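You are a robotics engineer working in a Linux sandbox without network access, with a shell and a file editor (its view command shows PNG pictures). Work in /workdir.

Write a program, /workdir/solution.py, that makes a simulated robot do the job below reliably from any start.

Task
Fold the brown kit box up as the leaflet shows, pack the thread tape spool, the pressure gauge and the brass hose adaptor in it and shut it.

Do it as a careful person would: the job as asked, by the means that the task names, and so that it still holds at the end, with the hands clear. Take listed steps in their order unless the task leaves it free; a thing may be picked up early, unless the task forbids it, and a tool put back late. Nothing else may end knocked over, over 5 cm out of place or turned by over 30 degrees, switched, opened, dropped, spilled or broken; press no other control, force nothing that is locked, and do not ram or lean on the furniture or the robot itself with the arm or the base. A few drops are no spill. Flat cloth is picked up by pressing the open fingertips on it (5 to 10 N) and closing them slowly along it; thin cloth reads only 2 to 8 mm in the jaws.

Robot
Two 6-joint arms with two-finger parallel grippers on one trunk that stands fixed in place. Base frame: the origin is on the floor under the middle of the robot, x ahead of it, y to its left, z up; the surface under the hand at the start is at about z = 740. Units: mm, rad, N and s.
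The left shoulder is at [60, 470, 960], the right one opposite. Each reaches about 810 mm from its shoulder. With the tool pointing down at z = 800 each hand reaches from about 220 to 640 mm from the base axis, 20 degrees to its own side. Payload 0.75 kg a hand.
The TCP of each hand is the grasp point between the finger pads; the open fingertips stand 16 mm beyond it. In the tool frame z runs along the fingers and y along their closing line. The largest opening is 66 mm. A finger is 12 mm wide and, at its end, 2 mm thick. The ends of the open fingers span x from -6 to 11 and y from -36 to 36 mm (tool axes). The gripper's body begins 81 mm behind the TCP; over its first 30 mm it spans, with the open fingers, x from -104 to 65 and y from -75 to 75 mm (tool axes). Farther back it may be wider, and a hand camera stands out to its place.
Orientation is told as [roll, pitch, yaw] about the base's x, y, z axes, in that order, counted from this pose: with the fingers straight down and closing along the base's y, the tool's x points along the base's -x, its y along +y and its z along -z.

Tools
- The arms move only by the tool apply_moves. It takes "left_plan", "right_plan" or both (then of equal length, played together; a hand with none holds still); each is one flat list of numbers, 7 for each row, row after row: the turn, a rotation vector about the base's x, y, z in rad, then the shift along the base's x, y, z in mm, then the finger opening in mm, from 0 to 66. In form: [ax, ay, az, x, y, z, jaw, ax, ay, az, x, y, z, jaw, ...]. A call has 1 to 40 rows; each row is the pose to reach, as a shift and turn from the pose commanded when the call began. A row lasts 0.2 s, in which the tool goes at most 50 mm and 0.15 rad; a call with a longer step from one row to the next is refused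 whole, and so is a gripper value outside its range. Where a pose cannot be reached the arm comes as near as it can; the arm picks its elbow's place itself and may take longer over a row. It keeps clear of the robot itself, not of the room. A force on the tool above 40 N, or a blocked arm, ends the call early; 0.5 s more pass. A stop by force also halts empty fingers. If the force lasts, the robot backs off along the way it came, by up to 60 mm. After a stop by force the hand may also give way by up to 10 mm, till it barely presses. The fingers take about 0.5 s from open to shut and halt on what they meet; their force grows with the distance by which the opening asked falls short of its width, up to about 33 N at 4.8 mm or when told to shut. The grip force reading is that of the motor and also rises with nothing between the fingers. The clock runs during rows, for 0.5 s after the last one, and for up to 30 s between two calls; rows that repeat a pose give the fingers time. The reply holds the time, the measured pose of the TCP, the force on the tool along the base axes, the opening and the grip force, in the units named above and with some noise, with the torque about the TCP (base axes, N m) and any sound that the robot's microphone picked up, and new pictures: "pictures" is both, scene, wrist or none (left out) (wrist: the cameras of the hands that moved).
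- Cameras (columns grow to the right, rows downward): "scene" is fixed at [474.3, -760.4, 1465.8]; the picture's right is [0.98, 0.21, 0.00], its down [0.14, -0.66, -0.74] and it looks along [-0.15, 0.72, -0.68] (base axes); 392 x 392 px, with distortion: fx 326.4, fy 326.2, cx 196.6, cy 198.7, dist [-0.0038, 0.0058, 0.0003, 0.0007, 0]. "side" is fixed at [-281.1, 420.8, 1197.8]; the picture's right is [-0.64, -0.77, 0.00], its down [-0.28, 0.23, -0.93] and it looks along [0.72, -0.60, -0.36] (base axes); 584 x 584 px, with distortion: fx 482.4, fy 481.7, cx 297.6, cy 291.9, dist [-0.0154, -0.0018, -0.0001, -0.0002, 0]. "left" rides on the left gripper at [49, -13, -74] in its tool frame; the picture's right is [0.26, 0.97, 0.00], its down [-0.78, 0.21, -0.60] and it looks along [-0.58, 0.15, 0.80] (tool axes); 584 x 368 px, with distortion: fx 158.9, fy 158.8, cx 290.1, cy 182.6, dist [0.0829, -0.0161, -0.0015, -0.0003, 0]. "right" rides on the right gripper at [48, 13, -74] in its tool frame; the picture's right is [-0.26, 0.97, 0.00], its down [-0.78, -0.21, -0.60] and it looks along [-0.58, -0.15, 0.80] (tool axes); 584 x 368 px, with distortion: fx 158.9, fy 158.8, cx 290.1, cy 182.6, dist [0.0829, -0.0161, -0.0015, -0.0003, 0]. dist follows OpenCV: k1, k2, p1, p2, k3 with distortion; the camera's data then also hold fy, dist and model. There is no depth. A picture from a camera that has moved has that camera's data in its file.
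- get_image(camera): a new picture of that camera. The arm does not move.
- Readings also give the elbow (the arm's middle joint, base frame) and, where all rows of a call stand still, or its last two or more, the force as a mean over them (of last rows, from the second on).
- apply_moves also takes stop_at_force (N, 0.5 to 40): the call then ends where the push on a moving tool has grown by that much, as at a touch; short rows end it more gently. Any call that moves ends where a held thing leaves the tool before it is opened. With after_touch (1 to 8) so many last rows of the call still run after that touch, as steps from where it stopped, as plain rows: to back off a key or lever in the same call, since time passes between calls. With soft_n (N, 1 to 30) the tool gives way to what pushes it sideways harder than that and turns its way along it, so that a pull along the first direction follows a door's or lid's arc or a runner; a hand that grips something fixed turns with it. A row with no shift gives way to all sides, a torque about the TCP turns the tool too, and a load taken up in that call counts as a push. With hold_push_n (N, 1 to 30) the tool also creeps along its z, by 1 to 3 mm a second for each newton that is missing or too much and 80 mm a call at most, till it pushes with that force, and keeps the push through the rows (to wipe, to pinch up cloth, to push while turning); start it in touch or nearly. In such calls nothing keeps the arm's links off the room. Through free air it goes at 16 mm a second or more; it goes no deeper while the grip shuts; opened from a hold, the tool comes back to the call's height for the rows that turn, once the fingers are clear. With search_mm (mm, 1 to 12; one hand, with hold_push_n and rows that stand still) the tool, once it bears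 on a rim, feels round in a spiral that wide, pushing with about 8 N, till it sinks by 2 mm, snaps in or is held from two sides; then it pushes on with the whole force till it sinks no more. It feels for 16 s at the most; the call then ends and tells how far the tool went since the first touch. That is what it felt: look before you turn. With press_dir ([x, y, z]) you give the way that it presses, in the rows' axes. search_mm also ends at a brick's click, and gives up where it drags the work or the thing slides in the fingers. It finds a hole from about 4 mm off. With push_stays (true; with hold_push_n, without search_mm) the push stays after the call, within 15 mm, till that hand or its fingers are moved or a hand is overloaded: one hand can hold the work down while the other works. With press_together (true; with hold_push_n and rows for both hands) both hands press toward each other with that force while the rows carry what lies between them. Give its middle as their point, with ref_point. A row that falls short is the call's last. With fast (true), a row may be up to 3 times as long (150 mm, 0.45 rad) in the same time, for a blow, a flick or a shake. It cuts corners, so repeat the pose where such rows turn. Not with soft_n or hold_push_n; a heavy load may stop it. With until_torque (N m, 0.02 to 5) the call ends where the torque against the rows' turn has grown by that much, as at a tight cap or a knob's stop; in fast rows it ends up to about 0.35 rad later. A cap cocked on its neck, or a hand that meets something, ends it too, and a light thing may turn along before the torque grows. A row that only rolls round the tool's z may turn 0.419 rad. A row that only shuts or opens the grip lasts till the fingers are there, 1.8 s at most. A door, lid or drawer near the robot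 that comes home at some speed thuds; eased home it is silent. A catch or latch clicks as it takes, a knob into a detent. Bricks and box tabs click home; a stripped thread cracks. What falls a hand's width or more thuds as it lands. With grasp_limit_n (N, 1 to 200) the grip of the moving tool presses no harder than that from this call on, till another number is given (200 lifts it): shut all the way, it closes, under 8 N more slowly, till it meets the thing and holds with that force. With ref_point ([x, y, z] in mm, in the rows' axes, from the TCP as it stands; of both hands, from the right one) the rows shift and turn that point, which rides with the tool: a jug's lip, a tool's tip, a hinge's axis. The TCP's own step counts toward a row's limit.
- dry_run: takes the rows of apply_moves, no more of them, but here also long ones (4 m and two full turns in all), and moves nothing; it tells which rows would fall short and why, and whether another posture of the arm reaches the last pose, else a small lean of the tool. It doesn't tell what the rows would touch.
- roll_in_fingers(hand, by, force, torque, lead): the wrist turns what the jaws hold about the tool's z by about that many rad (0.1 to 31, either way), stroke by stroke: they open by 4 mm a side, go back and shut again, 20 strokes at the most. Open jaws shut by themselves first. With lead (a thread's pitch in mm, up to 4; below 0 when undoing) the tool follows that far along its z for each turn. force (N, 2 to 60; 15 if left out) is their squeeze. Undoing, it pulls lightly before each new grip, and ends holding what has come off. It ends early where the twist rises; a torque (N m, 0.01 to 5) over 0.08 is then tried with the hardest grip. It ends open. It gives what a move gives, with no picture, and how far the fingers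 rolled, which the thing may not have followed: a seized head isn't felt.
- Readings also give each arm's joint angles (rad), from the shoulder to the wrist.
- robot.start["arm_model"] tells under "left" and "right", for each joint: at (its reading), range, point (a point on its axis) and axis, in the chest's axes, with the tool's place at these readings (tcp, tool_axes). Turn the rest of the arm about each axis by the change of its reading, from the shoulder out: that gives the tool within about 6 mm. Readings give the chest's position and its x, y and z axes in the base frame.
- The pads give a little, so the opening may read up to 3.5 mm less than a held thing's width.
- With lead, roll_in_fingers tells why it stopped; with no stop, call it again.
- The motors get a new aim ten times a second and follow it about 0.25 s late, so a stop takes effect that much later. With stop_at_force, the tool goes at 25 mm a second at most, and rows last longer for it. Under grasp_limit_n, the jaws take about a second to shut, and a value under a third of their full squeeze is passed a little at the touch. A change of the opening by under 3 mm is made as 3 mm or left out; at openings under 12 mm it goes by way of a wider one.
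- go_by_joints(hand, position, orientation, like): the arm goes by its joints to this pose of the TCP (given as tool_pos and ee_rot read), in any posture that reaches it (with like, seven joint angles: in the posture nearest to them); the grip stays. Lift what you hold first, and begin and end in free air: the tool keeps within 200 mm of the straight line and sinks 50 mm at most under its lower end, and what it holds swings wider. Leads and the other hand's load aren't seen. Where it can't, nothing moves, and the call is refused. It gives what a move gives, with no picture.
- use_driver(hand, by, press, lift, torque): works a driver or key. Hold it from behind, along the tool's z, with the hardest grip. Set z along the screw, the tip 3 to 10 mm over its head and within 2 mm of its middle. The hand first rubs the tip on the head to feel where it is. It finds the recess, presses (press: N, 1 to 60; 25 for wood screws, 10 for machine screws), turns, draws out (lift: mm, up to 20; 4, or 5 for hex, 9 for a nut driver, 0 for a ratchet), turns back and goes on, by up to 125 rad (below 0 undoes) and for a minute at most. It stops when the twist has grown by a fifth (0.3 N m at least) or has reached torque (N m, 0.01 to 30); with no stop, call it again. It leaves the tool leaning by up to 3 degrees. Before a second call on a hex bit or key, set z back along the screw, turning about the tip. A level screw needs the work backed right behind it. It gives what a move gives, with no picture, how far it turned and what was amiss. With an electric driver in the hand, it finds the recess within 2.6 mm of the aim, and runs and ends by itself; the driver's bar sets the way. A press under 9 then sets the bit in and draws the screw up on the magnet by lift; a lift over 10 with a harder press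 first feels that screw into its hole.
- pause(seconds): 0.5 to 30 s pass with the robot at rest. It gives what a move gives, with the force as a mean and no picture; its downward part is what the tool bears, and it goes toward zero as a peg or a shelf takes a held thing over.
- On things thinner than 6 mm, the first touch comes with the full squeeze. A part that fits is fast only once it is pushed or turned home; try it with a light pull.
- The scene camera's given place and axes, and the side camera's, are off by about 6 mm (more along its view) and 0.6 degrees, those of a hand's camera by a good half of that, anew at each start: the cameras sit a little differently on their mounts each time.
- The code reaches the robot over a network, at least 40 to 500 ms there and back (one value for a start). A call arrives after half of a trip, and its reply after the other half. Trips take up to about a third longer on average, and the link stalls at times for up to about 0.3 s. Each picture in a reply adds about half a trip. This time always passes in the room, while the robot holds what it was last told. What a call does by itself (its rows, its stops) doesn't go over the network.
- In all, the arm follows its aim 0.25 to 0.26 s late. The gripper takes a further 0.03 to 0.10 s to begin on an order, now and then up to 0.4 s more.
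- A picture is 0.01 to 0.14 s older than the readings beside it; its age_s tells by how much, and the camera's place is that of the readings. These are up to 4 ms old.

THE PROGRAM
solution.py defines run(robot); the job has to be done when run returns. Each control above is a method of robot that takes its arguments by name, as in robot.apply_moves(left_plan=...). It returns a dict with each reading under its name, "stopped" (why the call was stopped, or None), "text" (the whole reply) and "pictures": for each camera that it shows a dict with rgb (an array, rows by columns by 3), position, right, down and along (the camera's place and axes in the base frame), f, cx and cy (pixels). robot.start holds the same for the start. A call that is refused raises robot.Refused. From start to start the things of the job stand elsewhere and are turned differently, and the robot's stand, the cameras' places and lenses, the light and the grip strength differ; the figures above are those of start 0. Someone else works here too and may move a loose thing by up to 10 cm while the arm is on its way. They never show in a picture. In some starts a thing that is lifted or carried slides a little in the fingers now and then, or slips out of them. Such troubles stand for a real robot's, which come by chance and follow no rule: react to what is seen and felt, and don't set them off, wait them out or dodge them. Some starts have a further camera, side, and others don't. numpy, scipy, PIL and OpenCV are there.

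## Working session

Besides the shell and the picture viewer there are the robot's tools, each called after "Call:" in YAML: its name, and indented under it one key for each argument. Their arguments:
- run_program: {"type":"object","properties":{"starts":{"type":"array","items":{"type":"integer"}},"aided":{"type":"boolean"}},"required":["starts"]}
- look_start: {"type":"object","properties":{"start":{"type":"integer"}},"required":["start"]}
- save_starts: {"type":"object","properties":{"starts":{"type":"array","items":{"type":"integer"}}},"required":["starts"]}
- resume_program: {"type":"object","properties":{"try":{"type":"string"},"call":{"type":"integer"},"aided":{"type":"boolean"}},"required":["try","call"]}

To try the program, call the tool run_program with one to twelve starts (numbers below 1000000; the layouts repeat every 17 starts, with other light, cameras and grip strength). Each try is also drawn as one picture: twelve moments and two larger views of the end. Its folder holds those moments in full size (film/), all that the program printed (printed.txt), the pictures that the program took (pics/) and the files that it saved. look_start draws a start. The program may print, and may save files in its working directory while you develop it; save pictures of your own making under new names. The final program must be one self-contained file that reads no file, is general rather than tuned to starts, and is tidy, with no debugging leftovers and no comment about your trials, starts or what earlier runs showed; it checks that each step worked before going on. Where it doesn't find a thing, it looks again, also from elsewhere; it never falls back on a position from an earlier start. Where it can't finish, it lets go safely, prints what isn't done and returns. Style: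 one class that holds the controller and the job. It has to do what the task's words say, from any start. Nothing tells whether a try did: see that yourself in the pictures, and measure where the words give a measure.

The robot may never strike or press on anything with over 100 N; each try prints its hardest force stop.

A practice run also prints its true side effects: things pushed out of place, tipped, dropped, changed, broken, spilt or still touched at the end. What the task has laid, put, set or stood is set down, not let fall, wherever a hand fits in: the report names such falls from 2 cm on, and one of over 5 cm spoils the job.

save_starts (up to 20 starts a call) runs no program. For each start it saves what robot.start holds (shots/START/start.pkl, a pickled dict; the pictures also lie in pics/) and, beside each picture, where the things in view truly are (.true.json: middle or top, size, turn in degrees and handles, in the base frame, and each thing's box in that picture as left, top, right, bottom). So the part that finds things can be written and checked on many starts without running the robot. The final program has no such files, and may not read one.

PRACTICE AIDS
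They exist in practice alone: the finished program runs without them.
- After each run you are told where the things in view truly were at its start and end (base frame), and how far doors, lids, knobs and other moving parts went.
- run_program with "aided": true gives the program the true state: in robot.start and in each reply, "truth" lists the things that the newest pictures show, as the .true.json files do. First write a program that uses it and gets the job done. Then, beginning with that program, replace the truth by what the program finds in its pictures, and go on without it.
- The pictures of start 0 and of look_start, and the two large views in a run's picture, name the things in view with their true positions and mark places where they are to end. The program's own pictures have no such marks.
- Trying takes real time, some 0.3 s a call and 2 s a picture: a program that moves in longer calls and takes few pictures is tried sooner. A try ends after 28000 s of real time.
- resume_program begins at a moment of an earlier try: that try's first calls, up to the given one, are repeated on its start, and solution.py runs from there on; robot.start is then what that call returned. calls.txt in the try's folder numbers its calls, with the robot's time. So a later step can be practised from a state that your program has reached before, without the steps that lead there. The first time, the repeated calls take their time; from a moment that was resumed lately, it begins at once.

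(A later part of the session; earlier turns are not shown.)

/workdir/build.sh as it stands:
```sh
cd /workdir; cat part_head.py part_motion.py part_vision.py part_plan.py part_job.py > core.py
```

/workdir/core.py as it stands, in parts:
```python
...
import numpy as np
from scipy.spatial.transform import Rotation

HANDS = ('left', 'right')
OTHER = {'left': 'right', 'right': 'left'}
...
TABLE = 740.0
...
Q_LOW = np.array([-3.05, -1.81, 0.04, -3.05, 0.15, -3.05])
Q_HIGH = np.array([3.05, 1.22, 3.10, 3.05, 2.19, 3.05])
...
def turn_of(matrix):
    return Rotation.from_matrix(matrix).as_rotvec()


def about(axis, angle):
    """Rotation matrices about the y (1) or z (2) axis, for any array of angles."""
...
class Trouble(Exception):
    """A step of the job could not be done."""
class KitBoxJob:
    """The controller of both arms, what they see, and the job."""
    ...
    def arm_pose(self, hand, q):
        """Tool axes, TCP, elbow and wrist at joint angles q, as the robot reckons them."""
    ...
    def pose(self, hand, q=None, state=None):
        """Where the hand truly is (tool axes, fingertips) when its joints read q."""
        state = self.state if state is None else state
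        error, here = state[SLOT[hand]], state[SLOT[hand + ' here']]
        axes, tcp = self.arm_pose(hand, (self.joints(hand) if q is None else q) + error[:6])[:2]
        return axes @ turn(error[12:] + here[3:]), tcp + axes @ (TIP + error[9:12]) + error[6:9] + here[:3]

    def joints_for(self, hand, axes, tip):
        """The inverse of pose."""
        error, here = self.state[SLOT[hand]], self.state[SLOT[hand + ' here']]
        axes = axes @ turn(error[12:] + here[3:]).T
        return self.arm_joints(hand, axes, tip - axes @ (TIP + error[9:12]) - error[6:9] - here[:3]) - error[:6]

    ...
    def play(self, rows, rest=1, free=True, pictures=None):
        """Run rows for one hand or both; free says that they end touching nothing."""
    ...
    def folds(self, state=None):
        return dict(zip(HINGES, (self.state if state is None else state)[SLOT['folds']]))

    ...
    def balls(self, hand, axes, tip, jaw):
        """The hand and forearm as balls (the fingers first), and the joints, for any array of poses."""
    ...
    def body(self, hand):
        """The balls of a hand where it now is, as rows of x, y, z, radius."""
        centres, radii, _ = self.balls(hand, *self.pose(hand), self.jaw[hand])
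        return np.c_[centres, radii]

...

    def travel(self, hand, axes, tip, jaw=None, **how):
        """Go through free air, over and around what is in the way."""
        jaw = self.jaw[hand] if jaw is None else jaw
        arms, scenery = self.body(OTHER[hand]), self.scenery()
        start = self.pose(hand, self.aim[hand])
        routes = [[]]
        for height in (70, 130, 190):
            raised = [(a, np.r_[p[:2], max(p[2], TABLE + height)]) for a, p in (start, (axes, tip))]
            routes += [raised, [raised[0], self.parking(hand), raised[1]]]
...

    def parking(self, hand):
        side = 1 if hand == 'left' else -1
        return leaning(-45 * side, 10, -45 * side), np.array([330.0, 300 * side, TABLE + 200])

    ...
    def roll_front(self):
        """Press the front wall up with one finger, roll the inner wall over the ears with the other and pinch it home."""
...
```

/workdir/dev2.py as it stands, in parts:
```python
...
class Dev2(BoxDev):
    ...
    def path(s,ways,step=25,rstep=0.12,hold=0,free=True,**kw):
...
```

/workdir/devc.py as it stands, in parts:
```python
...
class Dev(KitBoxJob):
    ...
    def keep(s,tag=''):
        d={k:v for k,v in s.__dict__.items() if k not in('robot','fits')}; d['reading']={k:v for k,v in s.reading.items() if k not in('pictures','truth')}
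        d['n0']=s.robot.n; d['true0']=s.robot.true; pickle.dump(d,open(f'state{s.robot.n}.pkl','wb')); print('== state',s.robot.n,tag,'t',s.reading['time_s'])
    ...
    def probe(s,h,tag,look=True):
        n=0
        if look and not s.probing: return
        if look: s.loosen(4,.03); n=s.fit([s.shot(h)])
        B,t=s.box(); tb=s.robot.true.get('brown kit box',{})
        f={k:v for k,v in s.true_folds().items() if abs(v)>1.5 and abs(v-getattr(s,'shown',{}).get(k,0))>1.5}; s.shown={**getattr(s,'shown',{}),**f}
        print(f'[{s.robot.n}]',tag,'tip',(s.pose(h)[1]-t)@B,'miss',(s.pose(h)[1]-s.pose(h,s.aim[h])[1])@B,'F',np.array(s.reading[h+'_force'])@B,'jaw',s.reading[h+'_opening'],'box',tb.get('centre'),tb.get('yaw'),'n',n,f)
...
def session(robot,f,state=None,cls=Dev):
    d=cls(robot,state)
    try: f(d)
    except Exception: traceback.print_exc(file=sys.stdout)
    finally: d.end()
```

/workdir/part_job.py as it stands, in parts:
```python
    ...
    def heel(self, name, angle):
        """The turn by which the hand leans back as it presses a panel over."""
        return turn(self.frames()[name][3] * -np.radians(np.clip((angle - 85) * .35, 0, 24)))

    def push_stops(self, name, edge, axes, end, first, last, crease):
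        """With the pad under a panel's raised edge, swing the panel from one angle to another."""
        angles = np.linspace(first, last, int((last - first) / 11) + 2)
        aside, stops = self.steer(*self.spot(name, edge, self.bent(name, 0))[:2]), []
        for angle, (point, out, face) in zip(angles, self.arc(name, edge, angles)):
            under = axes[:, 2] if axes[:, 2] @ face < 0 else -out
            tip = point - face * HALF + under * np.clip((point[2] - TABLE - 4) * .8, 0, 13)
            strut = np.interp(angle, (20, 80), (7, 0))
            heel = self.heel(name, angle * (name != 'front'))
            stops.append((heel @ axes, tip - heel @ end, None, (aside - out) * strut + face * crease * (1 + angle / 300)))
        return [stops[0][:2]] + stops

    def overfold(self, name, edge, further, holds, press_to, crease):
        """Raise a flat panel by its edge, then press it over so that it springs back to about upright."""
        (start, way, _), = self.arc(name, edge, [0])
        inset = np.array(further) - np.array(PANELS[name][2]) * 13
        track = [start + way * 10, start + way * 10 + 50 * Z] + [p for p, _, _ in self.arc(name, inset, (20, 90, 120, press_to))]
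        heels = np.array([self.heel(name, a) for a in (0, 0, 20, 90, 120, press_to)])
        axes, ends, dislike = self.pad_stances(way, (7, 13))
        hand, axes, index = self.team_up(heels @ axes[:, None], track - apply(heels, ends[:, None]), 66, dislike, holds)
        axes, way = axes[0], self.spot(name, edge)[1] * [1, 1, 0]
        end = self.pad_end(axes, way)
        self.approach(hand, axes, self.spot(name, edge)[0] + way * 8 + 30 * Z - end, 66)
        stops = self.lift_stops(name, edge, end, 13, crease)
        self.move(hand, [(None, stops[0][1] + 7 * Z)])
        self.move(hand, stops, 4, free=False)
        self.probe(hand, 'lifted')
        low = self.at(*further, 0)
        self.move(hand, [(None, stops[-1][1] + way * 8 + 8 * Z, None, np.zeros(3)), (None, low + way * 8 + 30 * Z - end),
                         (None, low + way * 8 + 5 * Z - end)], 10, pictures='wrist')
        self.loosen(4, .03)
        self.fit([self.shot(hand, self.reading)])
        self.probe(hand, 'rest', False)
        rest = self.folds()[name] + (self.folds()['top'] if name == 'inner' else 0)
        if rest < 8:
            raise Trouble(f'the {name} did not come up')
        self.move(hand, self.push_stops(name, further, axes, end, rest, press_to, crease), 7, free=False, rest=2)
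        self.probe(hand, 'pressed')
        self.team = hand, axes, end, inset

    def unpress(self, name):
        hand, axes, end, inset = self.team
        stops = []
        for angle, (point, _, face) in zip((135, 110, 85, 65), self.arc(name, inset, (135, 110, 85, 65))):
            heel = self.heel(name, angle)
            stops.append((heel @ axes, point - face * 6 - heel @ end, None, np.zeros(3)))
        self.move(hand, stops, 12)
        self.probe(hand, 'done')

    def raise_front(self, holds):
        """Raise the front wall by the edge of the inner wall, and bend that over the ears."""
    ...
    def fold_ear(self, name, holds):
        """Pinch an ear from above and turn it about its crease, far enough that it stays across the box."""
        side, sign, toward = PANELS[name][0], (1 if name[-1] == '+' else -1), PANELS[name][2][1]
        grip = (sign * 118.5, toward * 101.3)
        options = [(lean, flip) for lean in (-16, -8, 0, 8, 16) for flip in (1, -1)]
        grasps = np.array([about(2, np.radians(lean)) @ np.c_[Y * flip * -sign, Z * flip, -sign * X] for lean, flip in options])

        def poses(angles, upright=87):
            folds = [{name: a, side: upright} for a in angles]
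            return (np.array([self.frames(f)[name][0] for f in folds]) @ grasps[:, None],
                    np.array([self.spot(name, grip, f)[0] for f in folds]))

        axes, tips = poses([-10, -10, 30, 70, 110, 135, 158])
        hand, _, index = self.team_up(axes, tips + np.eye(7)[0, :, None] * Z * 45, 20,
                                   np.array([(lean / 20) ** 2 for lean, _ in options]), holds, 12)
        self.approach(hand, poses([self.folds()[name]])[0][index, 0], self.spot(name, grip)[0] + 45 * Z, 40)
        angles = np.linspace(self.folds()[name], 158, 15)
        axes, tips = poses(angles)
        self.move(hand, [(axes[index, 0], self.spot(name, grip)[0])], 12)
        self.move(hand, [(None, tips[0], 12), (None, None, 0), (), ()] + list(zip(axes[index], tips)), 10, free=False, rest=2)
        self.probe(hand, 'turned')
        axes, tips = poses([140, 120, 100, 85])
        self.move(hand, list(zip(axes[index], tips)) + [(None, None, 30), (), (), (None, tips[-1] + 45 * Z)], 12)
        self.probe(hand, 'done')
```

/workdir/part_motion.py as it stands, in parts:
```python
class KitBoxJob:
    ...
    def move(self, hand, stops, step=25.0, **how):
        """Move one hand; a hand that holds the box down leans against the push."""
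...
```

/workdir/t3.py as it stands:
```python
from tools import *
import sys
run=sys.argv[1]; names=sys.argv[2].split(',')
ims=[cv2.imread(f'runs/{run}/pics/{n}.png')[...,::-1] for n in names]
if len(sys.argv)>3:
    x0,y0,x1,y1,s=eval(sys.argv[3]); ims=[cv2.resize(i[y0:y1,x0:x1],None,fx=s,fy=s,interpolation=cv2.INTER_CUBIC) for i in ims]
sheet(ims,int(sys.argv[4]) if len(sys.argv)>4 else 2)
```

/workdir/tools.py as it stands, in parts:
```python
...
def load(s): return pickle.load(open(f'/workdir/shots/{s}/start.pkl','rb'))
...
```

```bash
cd /workdir; cat runs/021_start2/solution.py; cat runs/021_start2/out.txt | cut -c1-200; python3 - <<'EOF'
s=open('part_job.py').read()
s=s.replace("face * crease * (1 + angle / 300)))","face * (crease * (1 + angle / 300) + pry)))")
s=s.replace("            heel = self.heel(name, angle * (name != 'front'))\n","            heel = self.heel(name, angle)\n            pry = np.interp(angle, (136, 151), (0, 11.5)) if 'side' in name else 0\n")
s=s.replace('''        self.probe(hand, 'pressed')
        self.team = hand, axes, end, inset

    def unpress(self, name):
        hand, axes, end, inset = self.team
''','''        self.probe(hand, 'pressed')
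        self.wait(9)
''')
s=s.replace('''        self.move(hand, stops, 12)
        self.probe(hand, 'done')

    def raise_front''','''        self.move(hand, stops + [(None, stops[-1][1] + 40 * Z)], 12)
        self.probe(hand, 'done')

    def raise_front''')
s=s.replace("poses([-10, -10, 30, 70, 110, 135, 158])","poses([self.folds()[name]] * 2 + [25, 65, 100, 125, 148])").replace("np.linspace(self.folds()[name], 158, 15)","np.linspace(self.folds()[name], 148, 15)")
s=s.replace("        self.probe(hand, 'turned')\n","        self.probe(hand, 'turned')\n        self.wait(5)\n").replace("poses([140, 120, 100, 85])","poses([130, 110, 95, 86])").replace("upright=87","upright=88")
open('part_job.py','w').write(s)
s=open('part_motion.py').read()
s+='''
    def wait(self, seconds):
        self.reading.update(self.robot.pause(seconds=seconds))
'''
open('part_motion.py','w').write(s)
EOF
sh build.sh; cat > solution.py <<'EOF'
import sys; sys.path.insert(0,'/workdir')
from devc import *
def job(d):
    H=[(x,y,((y-30)/45)**2) for x in (20,40,58) for y in (40,55,80,100)]
    d.overfold('side-',(-132.9,25),(-132.9,-20),H,150,3.8); d.keep()
    d.overfold('side+',(132.9,25),(132.9,-20),[(-x,y,c) for x,y,c in H],150,3.8); d.keep()
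    H=[(x,y,.3*(abs(y)>60)) for x in (-40,0,40) for y in (-150,-95,-30,30,95,150,200)]
    for n in ('front ear+','back ear+','front ear-','back ear-'):
        d.fold_ear(n,H); d.keep()
    H=[(x,y,(x/40)**2+((y-10)/20)**2) for x in (-25,0,25) for y in (10,22,34)]
    d.raise_front(H); d.keep()
def run(robot): session(robot,job,'/workdir/runs/015_start2/state12.pkl')
EOF
```

```text
import sys; sys.path.insert(0,'/workdir')
from devc import *
def job(d):
    for n in ('front ear+','back ear+','back ear-'):
        g=1 if n[-1]=='+' else -1; t=1 if n[0]=='b' else -1
        H=[(x,y,0.3*(abs(y)>60)) for x in (-40,0,40) for y in (-150,-95,-30,30,95,150,200)]
        d.fold_ear(n,H); d.keep()
def run(robot): session(robot,job,'/workdir/runs/020_start2/state55.pkl')
[55] team inf None None None
[55] slide [-99. -99.   0.]
[63] slid tip [-28.8  12.8   1.6] miss [ 6.5  1.6 -0.9] F [0.3 8.4 9. ] jaw 0.0 box [338.0, -24.0, 741.0] 19.0 n 0 {}
[65] slid tip [-37.9   7.8   2.1] miss [ 7.5  1.7 -1. ] F [ 0.2  8.7 11.2] jaw 0.0 box [322.0, -36.0, 741.0] 18.0 n 0 {}
[67] slid tip [-38.8   6.6   2.2] miss [ 9.4  1.9 -1. ] F [ 0.5 10.5 11.7] jaw 0.0 box [316.0, -41.0, 741.0] 18.0 n 0 {}
[67] team 0.52 right 4 (np.float64(40.0), np.float64(150.0))
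[76] turned tip [ 66.4 -24.6  36.6] miss [-1.6  3.1 -0.1] F [-9.  -5.4 -1.9] jaw 2.0 box [316.0, -43.0, 745.0] 18.0 n 31 {'side+': 86.0, 'front ear+': 156.6}
[78] done tip [ 49.  -69.2  84. ] miss [ 1.1 -1.7 -0.5] F [-0.2  0.6 -4.2] jaw 30.0 box [316.0, -43.0, 742.0] 18.0 n 61 {'side+': 76.9, 'front ear+': 83.0}
== state 78  t 207.1
[78] team 0.81 left 5 (np.float64(40.0), np.float64(-150.0))
[87] turned tip [67.1 26.6 39.5] miss [-2.3 -1.4  1.2] F [-3.4  9.8 -1. ] jaw 2.0 box [315.0, -44.0, 744.0] 18.0 n 21 {'front': -3.9, 'inner': 2.2, 'side+': 86.9, 'back ear+': 156.7}
[89] done tip [47.5 67.3 83.8] miss [-0.5  0.2  0.4] F [-0.6  0.3 -4.9] jaw 30.0 box [315.0, -44.0, 742.0] 18.0 n 79 {'front': -1.7, 'side+': 77.3, 'back ear+': 83.0}
== state 89  t 236.4
[89] team inf None None None
[89] slide [70.  0.  0.]
[96] slid tip [-0.8 17.   0.7] miss [-3.1  1.4 -1.7] F [-2.1  2.9  8.9] jaw 0.0 box [376.0, -45.0, 741.0] 21.0 n 0 {}
[98] slid tip [-0.2 17.2  0.7] miss [-2.2  1.5 -1.5] F [-1.5  1.1  8.7] jaw 0.0 box [383.0, -44.0, 741.0] 21.0 n 0 {}
[98] team 1.23 right 7 (np.float64(40.0), np.float64(200.0))
[108] turned tip [-68.3  29.2  36.4] miss [ 1.2 -0.8 -0.9] F [ 5.4  3.  -4.8] jaw 2.0 box [381.0, -44.0, 743.0] 21.0 n 55 {'side-': 86.8, 'back ear-': 157.3}
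[110] done tip [-45.2  65.2  83.9] miss [-0.   0.1  0. ] F [ 0.8 -0.7 -3.1] jaw 30.0 box [381.0, -44.0, 742.0] 21.0 n 180 {'side-': 79.7, 'back ear-': 84.0}
== state 110  t 284.0
```

Call:
resume_program:
  try: "015_start2"
  call: 12
  aided: true

```text
start 2: the program ran to its end; ended at 161 s after 41 calls; force stops 0; side effects: none; picture: runs/030_start2/film.png
truly, at the start (base frame, mm): brown kit box middle [425.0, 62.0, 741.0], turned 22.0 degrees; thread tape spool middle [266.0, -309.0, 749.0], turned 54.0 degrees; brown kit box inside top [425.0, 64.0, 743.0], turned 22.0 degrees; pressure gauge middle [513.0, -219.0, 750.0], turned -68.0 degrees; brass hose adaptor middle [422.0, -228.0, 751.0], turned -55.0 degrees; brown kit box left back ear middle [291.0, 106.0, 741.0], turned to 0.0 degrees (shut 90.0, open 0.0); brown kit box left side middle [326.0, 21.0, 741.0], turned to -0.0 degrees (shut 90.0, open 0.0); brown kit box left lid wing middle [267.0, 194.0, 741.0], turned to 0.0 degrees (shut 90.0, open 0.0); brown kit box back wall middle [390.0, 148.0, 741.0], turned to -0.0 degrees (shut 90.0, open 0.0); brown kit box left front ear middle [362.0, -64.0, 741.0], turned to -0.0 degrees (shut 90.0, open 0.0); brown kit box lid middle [357.0, 228.0, 741.0], turned to -0.0 degrees (shut 90.0, open 0.0); brown kit box front wall middle [460.0, -23.0, 741.0], turned to -0.0 degrees (shut 90.0, open 0.0); brown kit box inner wall middle [482.0, -76.0, 741.0], turned to -0.0 degrees (shut 90.0, open 0.0); brown kit box wall top middle [471.0, -50.0, 741.0], turned to -0.0 degrees (shut 90.0, open 0.0); brown kit box lid flap middle [326.0, 304.0, 741.0], turned to 0.0 degrees (shut 90.0, open 0.0); brown kit box right back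 ear middle [489.0, 188.0, 741.0], turned to 0.0 degrees (shut 90.0, open 0.0)
truly, at the end (base frame, mm): brown kit box middle [383.0, 13.0, 742.0], turned 19.0 degrees; thread tape spool middle [266.0, -309.0, 749.0], turned 54.0 degrees; brown kit box inside top [383.0, 15.0, 743.0], turned 19.0 degrees; pressure gauge middle [513.0, -219.0, 750.0], turned -68.0 degrees; brass hose adaptor middle [422.0, -228.0, 751.0], turned -55.0 degrees; brown kit box right side middle [459.0, 39.0, 767.0], turned to 92.7 degrees (shut 90.0, open 0.0); brown kit box left back ear middle [267.0, 69.0, 767.0], turned to -18.0 degrees (shut 90.0, open 0.0); brown kit box back wall middle [353.0, 100.0, 741.0], turned to 0.0 degrees (shut 90.0, open 0.0); brown kit box right front ear middle [502.0, -39.0, 768.0], turned to -31.4 degrees (shut 90.0, open 0.0); brown kit box left side middle [305.0, -14.0, 767.0], turned to 87.5 degrees (shut 90.0, open 0.0); brown kit box right back ear middle [445.0, 127.0, 768.0], turned to -31.7 degrees (shut 90.0, open 0.0); brown kit box lid middle [325.0, 183.0, 742.0], turned to 0.0 degrees (shut 90.0, open 0.0); brown kit box front wall middle [413.0, -74.0, 742.0], turned to -0.0 degrees (shut 90.0, open 0.0); brown kit box left lid wing middle [233.0, 154.0, 742.0], turned to 0.2 degrees (shut 90.0, open 0.0); brown kit box wall top middle [423.0, -101.0, 741.0], turned to 0.0 degrees (shut 90.0, open 0.0); brown kit box inner wall middle [432.0, -128.0, 742.0], turned to 0.0 degrees (shut 90.0, open 0.0)
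truly, parts that move: brown kit box left back ear turns from 90 (shut) to 0 (open) degrees: 0 at the start, -37.2 to 0.1 on the way, -18 at the end; brown kit box left side turns from 90 (shut) to 0 (open) degrees: -0 at the start, -0 to 149 on the way, 87.5 at the end; brown kit box left lid wing turns from 90 (shut) to 0 (open) degrees: 0 at the start, 0 to 0.2 on the way, 0.2 at the end; brown kit box back wall turns from 90 (shut) to 0 (open) degrees: -0 at the start, -0 to 0.2 on the way, 0 at the end; brown kit box left front ear turns from 90 (shut) to 0 (open) degrees: -0 at the start, -37.3 to -0 on the way, -18 at the end; brown kit box lid turns from 90 (shut) to 0 (open) degrees: -0 at the start, -0.1 to 0.1 on the way, 0 at the end; brown kit box front wall turns from 90 (shut) to 0 (open) degrees: -0 at the start, -0 to -0 on the way, -0 at the end; brown kit box inner wall turns from 90 (shut) to 0 (open) degrees: -0 at the start, -0 to -0 on the way, 0 at the end
```

```bash
cd /workdir; cat $(ls -d runs/* | tail -1)/out.txt
```

```text
[12] team 0.61 right 6 (np.float64(58.0), np.float64(40.0))
[19] lifted tip [-81.6  26.9  40.5] miss [-2.8 -3.1 -6.5] F [-23.2  -9.1   8.5] jaw 66.0 box [427.0, 61.0, 741.0] 23.0 n 138 {'side-': 49.1}
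[20] rest tip [-110.   -17.4   10.6] miss [-0.8 -2.  -0.1] F [-1.4 -0.5  1.7] jaw 66.0 box [427.0, 61.0, 741.0] 23.0 n 0 {'side-': 21.1}
[22] pressed tip [-21.9 -15.4  38.1] miss [-1.2 -2.9  0.5] F [-5.3  1.9 12.8] jaw 66.0 box [428.0, 60.0, 741.0] 23.0 n 158 {'side-': 146.6, 'front ear-': -27.4, 'back ear-': -27.3}
[25] done tip [-71.6 -15.6  73.1] miss [ 0.2 -2.5 -4.4] F [-1.  -1.6 -4.5] jaw 66.0 box [428.0, 60.0, 741.0] 23.0 n 201 {'side-': 88.2, 'front ear-': -18.1, 'back ear-': -18.1}
== state 25  t 80.0
[25] team 9.11 left 4 (np.float64(-20.0), np.float64(100.0))
[25] slide [-49.5 -49.5   0. ]
[33] slid tip [-3.  18.1 -0.3] miss [ 3.7  2.5 -2.1] F [-0.7  9.8  8.5] jaw 0.0 box [386.0, 20.0, 741.0] 20.0 n 0 {}
[35] slid tip [-3.1 18.7 -0.1] miss [ 6.8  3.4 -2. ] F [-1.5  9.4  8. ] jaw 0.0 box [385.0, 17.0, 741.0] 20.0 n 0 {}
[35] team 3.93 left 4 (np.float64(-40.0), np.float64(80.0))
[45] lifted tip [79.8 23.7 45.1] miss [-1.4  0.3 -2.6] F [12.5 -6.6  4.2] jaw 66.0 box [383.0, 16.0, 741.0] 20.0 n 102 {'side+': 54.1}
[46] rest tip [107.  -24.9   9.2] miss [-0.3 -0.  -1.9] F [-1.1  2.9  2.5] jaw 66.0 box [384.0, 16.0, 741.0] 20.0 n 0 {'side+': 24.7}
[48] pressed tip [ 20.7 -25.   42. ] miss [-1.3 -3.6  4.2] F [ 4.1  6.2 18.5] jaw 65.4 box [383.0, 15.0, 741.0] 19.0 n 112 {'side+': 144.0, 'front ear+': -13.2, 'back ear+': -13.6}
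[51] done tip [ 69.7 -24.8  75.9] miss [-0.1  0.5 -2.2] F [ 0.3 -0.2 -4. ] jaw 66.0 box [383.0, 15.0, 741.0] 19.0 n 93 {'side+': 92.8, 'front ear+': -31.4, 'back ear+': -31.7}
== state 51  t 155.1
[51] team inf None None None
[51] slide [-49.5 -49.5   0. ]
Traceback (most recent call last):
  File "/workdir/devc.py", line 55, in session
    try: f(d)
         ~^^^
  File "solution.py", line 9, in job
    d.fold_ear(n,H); d.keep()
    ~~~~~~~~~~^^^^^
  File "/workdir/core.py", line 981, in fold_ear
    hand, _, index = self.team_up(axes, tips + np.eye(7)[0, :, None] * Z * 45, 20,
                     ~~~~~~~~~~~~^^^^^^^^^^^^^^^^^^^^^^^^^^^^^^^^^^^^^^^^^^^^^^^^^
  File "/workdir/core.py", line 752, in team_up
    self.slide(best[1])
    ~~~~~~~~~~^^^^^^^^^
  File "/workdir/core.py", line 776, in slide
    self.hold(hand, axes[index], (0, 20), 8)
    ~~~~~~~~~^^^^^^^^^^^^^^^^^^^^^^^^^^^^^^^
  File "/workdir/core.py", line 711, in hold
    self.approach(hand, axes, self.at(*place, 65) - low, 0)
    ~~~~~~~~~~~~~^^^^^^^^^^^^^^^^^^^^^^^^^^^^^^^^^^^^^^^^^^
  File "/workdir/core.py", line 672, in approach
    self.park(other)
    ~~~~~~~~~^^^^^^^
  File "/workdir/core.py", line 678, in park
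    self.travel(hand, *self.parking(hand))
    ~~~~~~~~~~~^^^^^^^^^^^^^^^^^^^^^^^^^^^
  File "/workdir/core.py", line 614, in travel
    raise Trouble(f'no free way for the {hand} hand')
core.Trouble: no free way for the right hand
```

```bash
cd /workdir && python3 - <<'EOF'
s=open('part_plan.py').read()
a=s.index("    def travel("); b=s.index("    def parking(")
s=s[:a]+'''    def joint_line(self, hand, a, b):
        """Rows on the straight line between two postures."""
        tools, tcps = self.arm_pose(hand, np.linspace(a, b, 9))[:2]
        swings = np.linalg.norm(turn_of(tools[1:] @ np.swapaxes(tools[:-1], 1, 2)), axis=1)
        count = 8 * max(np.linalg.norm(np.diff(tcps, axis=0), axis=1).max() / 36, swings.max() / .125)
        return np.linspace(a, b, int(count) + 2)[1:]

    def route(self, hand, axes, tip, jaw):
        """Rows that lead through free air to a pose, over and around what is in the way; None if there are none."""
        arms, scenery = self.body(OTHER[hand]), self.scenery()

        def room(q):
            tools, tips = self.pose(hand, q)
            return np.minimum(self.room(*self.balls(hand, tools, tips, jaw)[:2], arms, scenery), tips[:, 2] - TABLE - 10), tips

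        ends = [self.pose(hand, self.aim[hand]), (axes, tip)]
        shifts = [Z * 40, Z * 90, Z * 160, *(about(2, np.arange(6) * np.pi / 3) @ [90, 0, 70])]
        poses = ends + [self.parking(hand)] + [(a, p + s) for a, p in ends for s in shifts + [a[:, 2] * -60]]
        stops = np.array([self.joints_for(hand, *pose) for pose in poses])
        able = ((stops > Q_LOW) & (stops < Q_HIGH)).all(1)
        if not able[1]:
            return None
        able[0] = True
        stops = stops[able]
        at_ends, places = room(stops[:2])
        cost, lines = np.linalg.norm(stops - stops[:, None], axis=2) * 5 + 1, {}
        while True:
            before, legs, node = shortest_path(cost, indices=0, return_predecessors=True)[1], [], 1
            while node > 0:
                legs.insert(0, (before[node], node))
                node = before[node]
            if node < 0:
                return None
            if all(leg in lines for leg in legs):
                return np.concatenate([lines[leg] for leg in legs])
            for leg in set(legs) - set(lines):
                lines[leg] = self.joint_line(hand, *stops[list(leg)])
                gaps, tips = room(lines[leg])
                wanted = np.minimum(22, (at_ends - 2 + .25 * np.linalg.norm(tips[:, None] - places, axis=2)).min(1))
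                short = (wanted - gaps).clip(0).max()
                blocked = (gaps < np.minimum(wanted, 6) - 4).any()
                cost[leg] = np.inf if blocked else len(lines[leg]) + 1 + short ** 2 / 4

    def travel(self, hand, axes, tip, jaw=None, **how):
        jaw = self.jaw[hand] if jaw is None else jaw
        rows = self.route(hand, axes, tip, max(jaw, self.jaw[hand]))
        if rows is None:
            raise Trouble(f'no free way for the {hand} hand')
        if not self.play({hand: [(q, jaw, np.zeros(3)) for q in rows]}, **how):
            raise Trouble(f'the {hand} hand was stopped on its way')

'''+s[b:]
open('part_plan.py','w').write(s)
s=open('part_head.py').read()
s=s.replace("from scipy.spatial.transform","from scipy.sparse.csgraph import shortest_path\nfrom scipy.spatial.transform")
open('part_head.py','w').write(s)
EOF
sh build.sh; cat > t4.py <<'EOF'
import pickle,time
from core import *
d=KitBoxJob.__new__(KitBoxJob); d.__dict__.update(pickle.load(open('runs/030_start2/state51.pkl','rb')))
np.set_printoptions(precision=2,suppress=True,linewidth=200)
for h in HANDS:
    print(h,d.pose(h)[1],d.aim[h], d.joints_for(h,*d.parking(h)))
    t=time.time(); r=d.route(h,*d.parking(h),0); print(None if r is None else len(r),time.time()-t)
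    if r is not None: print(d.pose(h,r)[1][::2].round())
EOF
python3 t4.py
```

```text
left [461.54  17.49 817.3 ] [-0.76  0.88  0.96 -0.3   1.08  0.52] [-0.53 -0.17  2.12 -0.08  1.02  0.26]
10 0.08101892471313477
[[461.  42. 842.]
 [450.  97. 882.]
 [427. 155. 913.]
 [395. 214. 933.]
 [353. 272. 941.]]
right [326.69  87.66 742.84] [ 1.17  1.09  0.8  -0.14  1.1  -2.39] [ 0.56 -0.16  2.12 -0.04  1.04 -0.33]
27 0.13886356353759766
[[ 322.   84.  773.]
 [ 308.   60.  807.]
 [ 280.    9.  813.]
 [ 299.  -17.  831.]
 [ 316.  -45.  848.]
 [ 329.  -74.  864.]
 [ 339. -103.  879.]
 [ 346. -133.  892.]
 [ 350. -163.  903.]
 [ 351. -192.  914.]
 [ 350. -221.  923.]
 [ 345. -249.  930.]
 [ 339. -275.  936.]
 [ 330. -300.  940.]]
```

```bash
cd /workdir && cat > solution.py <<'EOF'
import sys; sys.path.insert(0,'/workdir')
from devc import *
def job(d):
    H=[(x,y,.3*(abs(y)>60)) for x in (-40,0,40) for y in (-150,-95,-30,30,95,150,200)]
    for n in ('front ear+','back ear+','front ear-','back ear-'):
        d.fold_ear(n,H); d.keep()
    H=[(x,y,(x/40)**2+((y-10)/20)**2) for x in (-25,0,25) for y in (10,22,34)]
    d.raise_front(H); d.keep()
def run(robot): session(robot,job,'/workdir/runs/030_start2/state51.pkl')
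EOF
```

```text
(no output)
```

Call:
resume_program:
  try: "030_start2"
  call: 51
  aided: true

```text
start 2: the program ran to its end; ended at 387 s after 91 calls; force stops 0; side effects: kit box is still touched; kit box right back ear is still touched; picture: runs/031_start2/film.png
truly, at the start (base frame, mm): brown kit box middle [425.0, 62.0, 741.0], turned 22.0 degrees; thread tape spool middle [266.0, -309.0, 749.0], turned 54.0 degrees; brown kit box inside top [425.0, 64.0, 743.0], turned 22.0 degrees; pressure gauge middle [513.0, -219.0, 750.0], turned -68.0 degrees; brass hose adaptor middle [422.0, -228.0, 751.0], turned -55.0 degrees; brown kit box left back ear middle [291.0, 106.0, 741.0], turned to 0.0 degrees (shut 90.0, open 0.0); brown kit box left side middle [326.0, 21.0, 741.0], turned to -0.0 degrees (shut 90.0, open 0.0); brown kit box left lid wing middle [267.0, 194.0, 741.0], turned to 0.0 degrees (shut 90.0, open 0.0); brown kit box back wall middle [390.0, 148.0, 741.0], turned to -0.0 degrees (shut 90.0, open 0.0); brown kit box left front ear middle [362.0, -64.0, 741.0], turned to -0.0 degrees (shut 90.0, open 0.0); brown kit box lid middle [357.0, 228.0, 741.0], turned to -0.0 degrees (shut 90.0, open 0.0); brown kit box front wall middle [460.0, -23.0, 741.0], turned to -0.0 degrees (shut 90.0, open 0.0); brown kit box inner wall middle [482.0, -76.0, 741.0], turned to -0.0 degrees (shut 90.0, open 0.0); brown kit box wall top middle [471.0, -50.0, 741.0], turned to -0.0 degrees (shut 90.0, open 0.0); brown kit box lid flap middle [326.0, 304.0, 741.0], turned to 0.0 degrees (shut 90.0, open 0.0); brown kit box right back ear middle [489.0, 188.0, 741.0], turned to 0.0 degrees (shut 90.0, open 0.0)
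truly, at the end (base frame, mm): brown kit box middle [400.0, -29.0, 741.0], turned 18.0 degrees; thread tape spool middle [266.0, -309.0, 749.0], turned 54.0 degrees; brown kit box inside top [400.0, -27.0, 743.0], turned 18.0 degrees; pressure gauge middle [513.0, -219.0, 750.0], turned -68.0 degrees; brass hose adaptor middle [381.0, -292.0, 751.0], turned -47.0 degrees; brown kit box inner wall middle [426.0, -107.0, 808.0], turned to 22.4 degrees (shut 90.0, open 0.0); brown kit box wall top middle [431.0, -121.0, 785.0], turned to 52.5 degrees (shut 90.0, open 0.0); brown kit box back wall middle [372.0, 59.0, 741.0], turned to 0.1 degrees (shut 90.0, open 0.0); brown kit box right back ear middle [431.0, 50.0, 767.0], turned to 86.7 degrees (shut 90.0, open 0.0); brown kit box left back ear middle [329.0, 16.0, 767.0], turned to 87.0 degrees (shut 90.0, open 0.0); brown kit box front wall middle [426.0, -107.0, 761.0], turned to 51.0 degrees (shut 90.0, open 0.0); brown kit box right front ear middle [470.0, -74.0, 767.0], turned to 87.2 degrees (shut 90.0, open 0.0); brown kit box right side middle [478.0, -3.0, 767.0], turned to 89.9 degrees (shut 90.0, open 0.0); brown kit box left side middle [322.0, -54.0, 767.0], turned to 89.0 degrees (shut 90.0, open 0.0); brown kit box left front ear middle [370.0, -107.0, 768.0], turned to 86.8 degrees (shut 90.0, open 0.0); brown kit box lid middle [345.0, 142.0, 742.0], turned to -0.1 degrees (shut 90.0, open 0.0)
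truly, parts that move: brown kit box left back ear turns from 90 (shut) to 0 (open) degrees: 0 at the start, -37.2 to 148.3 on the way, 87 at the end; brown kit box left side turns from 90 (shut) to 0 (open) degrees: -0 at the start, -0 to 149 on the way, 89 at the end; brown kit box left lid wing turns from 90 (shut) to 0 (open) degrees: 0 at the start, 0 to 0.2 on the way, 0.2 at the end; brown kit box back wall turns from 90 (shut) to 0 (open) degrees: -0 at the start, -4.2 to 0.6 on the way, 0.1 at the end; brown kit box left front ear turns from 90 (shut) to 0 (open) degrees: -0 at the start, -37.3 to 147.9 on the way, 86.8 at the end; brown kit box lid turns from 90 (shut) to 0 (open) degrees: -0 at the start, -0.1 to 3.7 on the way, -0.1 at the end; brown kit box front wall turns from 90 (shut) to 0 (open) degrees: -0 at the start, -3.6 to 90.5 on the way, 51 at the end; brown kit box inner wall turns from 90 (shut) to 0 (open) degrees: -0 at the start, -0 to 47.6 on the way, 22.4 at the end
```

```bash
cd /workdir; cat $(ls -d runs/* | tail -1)/out.txt
```

```text
[51] team inf None None None
[51] slide [-49.5 -49.5   0. ]
[59] slid tip [-9.3 13.4  0. ] miss [ 3.5  2.2 -2.4] F [0.4 2.7 9. ] jaw 0.0 box [342.0, -27.0, 741.0] 16.0 n 0 {}
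[61] slid tip [-10.1  13.   -0. ] miss [ 2.1  2.7 -2.4] F [1.3 2.  8.6] jaw 0.0 box [337.0, -31.0, 741.0] 16.0 n 0 {}
[61] team 0.63 right 4 (np.float64(0.0), np.float64(150.0))
[71] turned tip [ 60.2 -29.5  36.5] miss [-1.6  6.1  0.3] F [-2.1 -0.8  1. ] jaw 2.0 box [338.0, -30.0, 743.0] 16.0 n 42 {'back': -2.4, 'lid': 2.1, 'side+': 87.3, 'front ear+': 147.2}
[74] done tip [ 45.4 -65.1  82.8] miss [ 1.5  0.1 -0.6] F [ 1.5  1.1 -4.1] jaw 30.0 box [339.0, -30.0, 742.0] 16.0 n 96 {'front ear+': 86.5}
== state 74  t 214.7
[74] team 0.42 left 5 (np.float64(40.0), np.float64(-150.0))
[84] turned tip [60.2 30.  38.9] miss [-2.  -2.4  1.5] F [-4.5  8.9 -0.8] jaw 2.0 box [339.0, -30.0, 743.0] 16.0 n 42 {'front': -3.6, 'inner': 1.8, 'back ear+': 147.3}
[87] done tip [45.8 66.1 84. ] miss [ 0.1 -0.2  0.1] F [-0.6 -0.5 -3.4] jaw 30.0 box [339.0, -29.0, 742.0] 16.0 n 92 {'front': -1.7, 'back ear+': 86.6}
== state 87  t 249.1
[87] team 0.95 right 4 (np.float64(40.0), np.float64(150.0))
[96] turned tip [-61.4 -26.8  35.8] miss [ 0.4  5.5 -1.2] F [ 7.4  9.6 -5.1] jaw 2.2 box [338.0, -30.0, 744.0] 16.0 n 88 {'back': -4.2, 'side-': 84.7, 'front ear-': 147.6}
[99] done tip [-42.8 -64.5  83.1] miss [0.2 1.3 0.6] F [ 0.4 -0.  -4.5] jaw 30.0 box [338.0, -30.0, 742.0] 16.0 n 77 {'front ear-': 86.8}
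== state 99  t 282.2
[99] team inf None None None
[99] slide [70.  0.  0.]
[107] slid tip [10.1 17.8  0.9] miss [-3.9  2.1 -2.6] F [-11.2  -6.4  11.7] jaw 0.0 box [394.0, -28.0, 741.0] 18.0 n 0 {}
[109] slid tip [10.3 17.4  0.9] miss [-4.8  2.4 -2.6] F [-5.7 -2.7  9.3] jaw 0.0 box [399.0, -29.0, 741.0] 19.0 n 0 {}
[109] team 1.06 right 5 (np.float64(40.0), np.float64(200.0))
[118] turned tip [-60.7  32.1  39.4] miss [1.2 0.4 1.4] F [ 8.8  8.3 -2.5] jaw 2.0 box [399.0, -29.0, 742.0] 19.0 n 88 {'side-': 89.5, 'back ear-': 148.2}
[121] done tip [-46.   65.7  82.5] miss [-0.   0.7 -0.4] F [ 2.4  0.8 -3.5] jaw 30.0 box [399.0, -29.0, 742.0] 19.0 n 159 {'back ear-': 87.0}
== state 121  t 337.2
[121] team 7.32 right 9 (np.float64(0.0), np.float64(34.0))
[131] lifted tip [  -4.5 -124.8   70.6] miss [-6.8 11.3 -4.4] F [-1.3 -1.2 -5.5] jaw 30.4 box [400.0, -28.0, 741.0] 18.0 n 87 {'front': 36.6, 'top': 7.2, 'inner': 6.1, 'side+': 89.1}
[132] rest tip [   4.5 -170.2   17.5] miss [-2.7 -0.8 -1.5] F [-7.2  0.6  2.4] jaw 30.0 box [400.0, -28.0, 741.0] 18.0 n 0 {'front': 12.5}
[134] front up tip [  0.7 -48.   95.4] miss [-1.7  2.6 -0.4] F [-8.2 -5.7  1.8] jaw 30.2 box [400.0, -28.0, 741.0] 18.0 n 95 {'front': 89.8, 'front ear+': 89.6, 'side-': 87.9, 'front ear-': 89.6}
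[136] 50 tip [  4.4 -23.3  82.3] miss [-4.   3.2 -3.5] F [-7.9 -5.9  4.6] jaw 30.0 box [400.0, -28.0, 741.0] 18.0 n 70 {'top': 42.0, 'inner': 12.5}
[138] 95 tip [  2.1 -15.7  53.8] miss [-3.6  0.7 -5.4] F [-9.  -3.5  4.1] jaw 29.6 box [400.0, -28.0, 741.0] 18.0 n 75 {'top': 88.9}
[140] 140 tip [  3.5 -25.3  29.2] miss [-3.1 -1.  -2.7] F [-9.5 -1.   6.8] jaw 29.0 box [400.0, -28.0, 741.0] 18.0 n 46 {'top': 97.9, 'inner': 47.6, 'side-': 90.0}
[142] done tip [   5.2 -105.6   71.9] miss [-1.5 -1.2 -3. ] F [3.4 1.  0.8] jaw 30.0 box [400.0, -29.0, 741.0] 18.0 n 62 {'front': 51.0, 'top': 52.5, 'inner': 22.4, 'front ear+': 87.2, 'front ear-': 86.8}
== state 142  t 386.6
```

```bash
cd /workdir; cat > solution.py <<'EOF'
import sys; sys.path.insert(0,'/workdir')
from devc import *
def job(d):
    d.roll_front(); d.keep()
def run(robot): session(robot,job,'/workdir/runs/031_start2/state142.pkl')
EOF
```

```text
(no output)
```

Call:
resume_program:
  try: "031_start2"
  call: 142
  aided: true

```text
start 2: the program ran to its end; ended at 404 s after 12 calls; force stops 0; side effects: kit box is still touched; kit box inner is still touched; kit box lid is still touched; picture: runs/032_start2/film.png
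truly, at the start (base frame, mm): brown kit box middle [425.0, 62.0, 741.0], turned 22.0 degrees; thread tape spool middle [266.0, -309.0, 749.0], turned 54.0 degrees; brown kit box inside top [425.0, 64.0, 743.0], turned 22.0 degrees; pressure gauge middle [513.0, -219.0, 750.0], turned -68.0 degrees; brass hose adaptor middle [422.0, -228.0, 751.0], turned -55.0 degrees; brown kit box left back ear middle [291.0, 106.0, 741.0], turned to 0.0 degrees (shut 90.0, open 0.0); brown kit box left side middle [326.0, 21.0, 741.0], turned to -0.0 degrees (shut 90.0, open 0.0); brown kit box left lid wing middle [267.0, 194.0, 741.0], turned to 0.0 degrees (shut 90.0, open 0.0); brown kit box back wall middle [390.0, 148.0, 741.0], turned to -0.0 degrees (shut 90.0, open 0.0); brown kit box left front ear middle [362.0, -64.0, 741.0], turned to -0.0 degrees (shut 90.0, open 0.0); brown kit box lid middle [357.0, 228.0, 741.0], turned to -0.0 degrees (shut 90.0, open 0.0); brown kit box front wall middle [460.0, -23.0, 741.0], turned to -0.0 degrees (shut 90.0, open 0.0); brown kit box inner wall middle [482.0, -76.0, 741.0], turned to -0.0 degrees (shut 90.0, open 0.0); brown kit box wall top middle [471.0, -50.0, 741.0], turned to -0.0 degrees (shut 90.0, open 0.0); brown kit box lid flap middle [326.0, 304.0, 741.0], turned to 0.0 degrees (shut 90.0, open 0.0); brown kit box right back ear middle [489.0, 188.0, 741.0], turned to 0.0 degrees (shut 90.0, open 0.0)
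truly, at the end (base frame, mm): brown kit box middle [400.0, -28.0, 741.0], turned 18.0 degrees; thread tape spool middle [266.0, -309.0, 749.0], turned 54.0 degrees; brown kit box inside top [400.0, -26.0, 743.0], turned 18.0 degrees; pressure gauge middle [513.0, -219.0, 750.0], turned -68.0 degrees; brass hose adaptor middle [381.0, -292.0, 751.0], turned -47.0 degrees; brown kit box inner wall middle [414.0, -70.0, 774.0], turned to 47.7 degrees (shut 90.0, open 0.0); brown kit box wall top middle [421.0, -90.0, 793.0], turned to 90.7 degrees (shut 90.0, open 0.0); brown kit box front wall middle [421.0, -92.0, 767.0], turned to 87.9 degrees (shut 90.0, open 0.0); brown kit box back wall middle [371.0, 60.0, 741.0], turned to 0.1 degrees (shut 90.0, open 0.0); brown kit box right back ear middle [430.0, 50.0, 767.0], turned to 86.6 degrees (shut 90.0, open 0.0); brown kit box left front ear middle [370.0, -105.0, 767.0], turned to 89.5 degrees (shut 90.0, open 0.0); brown kit box right front ear middle [470.0, -72.0, 767.0], turned to 89.5 degrees (shut 90.0, open 0.0); brown kit box left back ear middle [330.0, 17.0, 767.0], turned to 86.9 degrees (shut 90.0, open 0.0); brown kit box right side middle [478.0, -3.0, 767.0], turned to 90.0 degrees (shut 90.0, open 0.0); brown kit box left side middle [323.0, -54.0, 767.0], turned to 89.7 degrees (shut 90.0, open 0.0); brown kit box lid middle [344.0, 142.0, 741.0], turned to -0.0 degrees (shut 90.0, open 0.0)
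truly, parts that move: brown kit box left back ear turns from 90 (shut) to 0 (open) degrees: 0 at the start, -18 to 148.3 on the way, 86.9 at the end; brown kit box left side turns from 90 (shut) to 0 (open) degrees: -0 at the start, -0 to 90 on the way, 89.7 at the end; brown kit box left lid wing turns from 90 (shut) to 0 (open) degrees: 0 at the start, 0 to 0.2 on the way, 0.2 at the end; brown kit box back wall turns from 90 (shut) to 0 (open) degrees: -0 at the start, -4.2 to 0.6 on the way, 0.1 at the end; brown kit box left front ear turns from 90 (shut) to 0 (open) degrees: -0 at the start, -18 to 147.9 on the way, 89.5 at the end; brown kit box lid turns from 90 (shut) to 0 (open) degrees: -0 at the start, -0.1 to 3.7 on the way, -0 at the end; brown kit box front wall turns from 90 (shut) to 0 (open) degrees: -0 at the start, -3.6 to 90.5 on the way, 87.9 at the end; brown kit box inner wall turns from 90 (shut) to 0 (open) degrees: -0 at the start, -0 to 59.9 on the way, 47.7 at the end
```

```bash
cd /workdir; cat $(ls -d runs/* | tail -1)/out.txt
```

```text
[144] front up tip [  5.5 -44.1  61.7] miss [0.5 0.9 0.3] F [-5.9 -8.3  1.3] jaw 66.0 box [400.0, -29.0, 741.0] 18.0 n 49 {'front': 90.5, 'front ear+': 90.5, 'side-': 88.4, 'front ear-': 90.5}
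[146] 90 tip [  1.3 -46.6  47.2] miss [1.6 1.5 1.1] F [-1.4 -6.  -1.9] jaw 46.2 box [400.0, -28.0, 741.0] 18.0 n 56 {'top': 59.9}
[148] 135 tip [ -0.6 -51.3  31.9] miss [1.1 0.3 2.9] F [ -7.8 -10.    6.4] jaw 31.2 box [400.0, -28.0, 741.0] 18.0 n 64 {'top': 90.8, 'inner': 35.4}
[150] 180 tip [ -1.8 -57.8  28.1] miss [1.8 4.3 7.2] F [-10.  -12.3   6.4] jaw 20.0 box [400.0, -28.0, 741.0] 18.0 n 44 {'top': 97.4, 'inner': 59.6, 'side-': 90.0}
[152] shut tip [ -1.7 -57.9  28.1] miss [1.9 4.3 7.2] F [ -9.9 -10.9   5.6] jaw 20.0 box [400.0, -28.0, 741.0] 18.0 n 51 {}
[154] open tip [ -3.8 -51.9  25. ] miss [-1.  10.9  4.1] F [-0.9  2.3  2.3] jaw 40.2 box [400.0, -28.0, 741.0] 18.0 n 47 {'front': 87.8, 'top': 90.7, 'inner': 47.7}
== state 154  t 404.1
```

```bash
cd /workdir && ls runs/032_start2/pics | grep png; python3 t3.py 032_start2 $(ls runs/032_start2/pics | grep png | sed 's/.png//' | tail -4 | paste -sd,) "(100,20,500,368,1.9)" 2; grep -i -n "click\|sound" runs/032_start2/printed.txt runs/032_start2/calls.txt | head
```

```text
181_right.png
183_right.png
185_right.png
187_right.png
189_right.png
191_right.png
193_right.png
```

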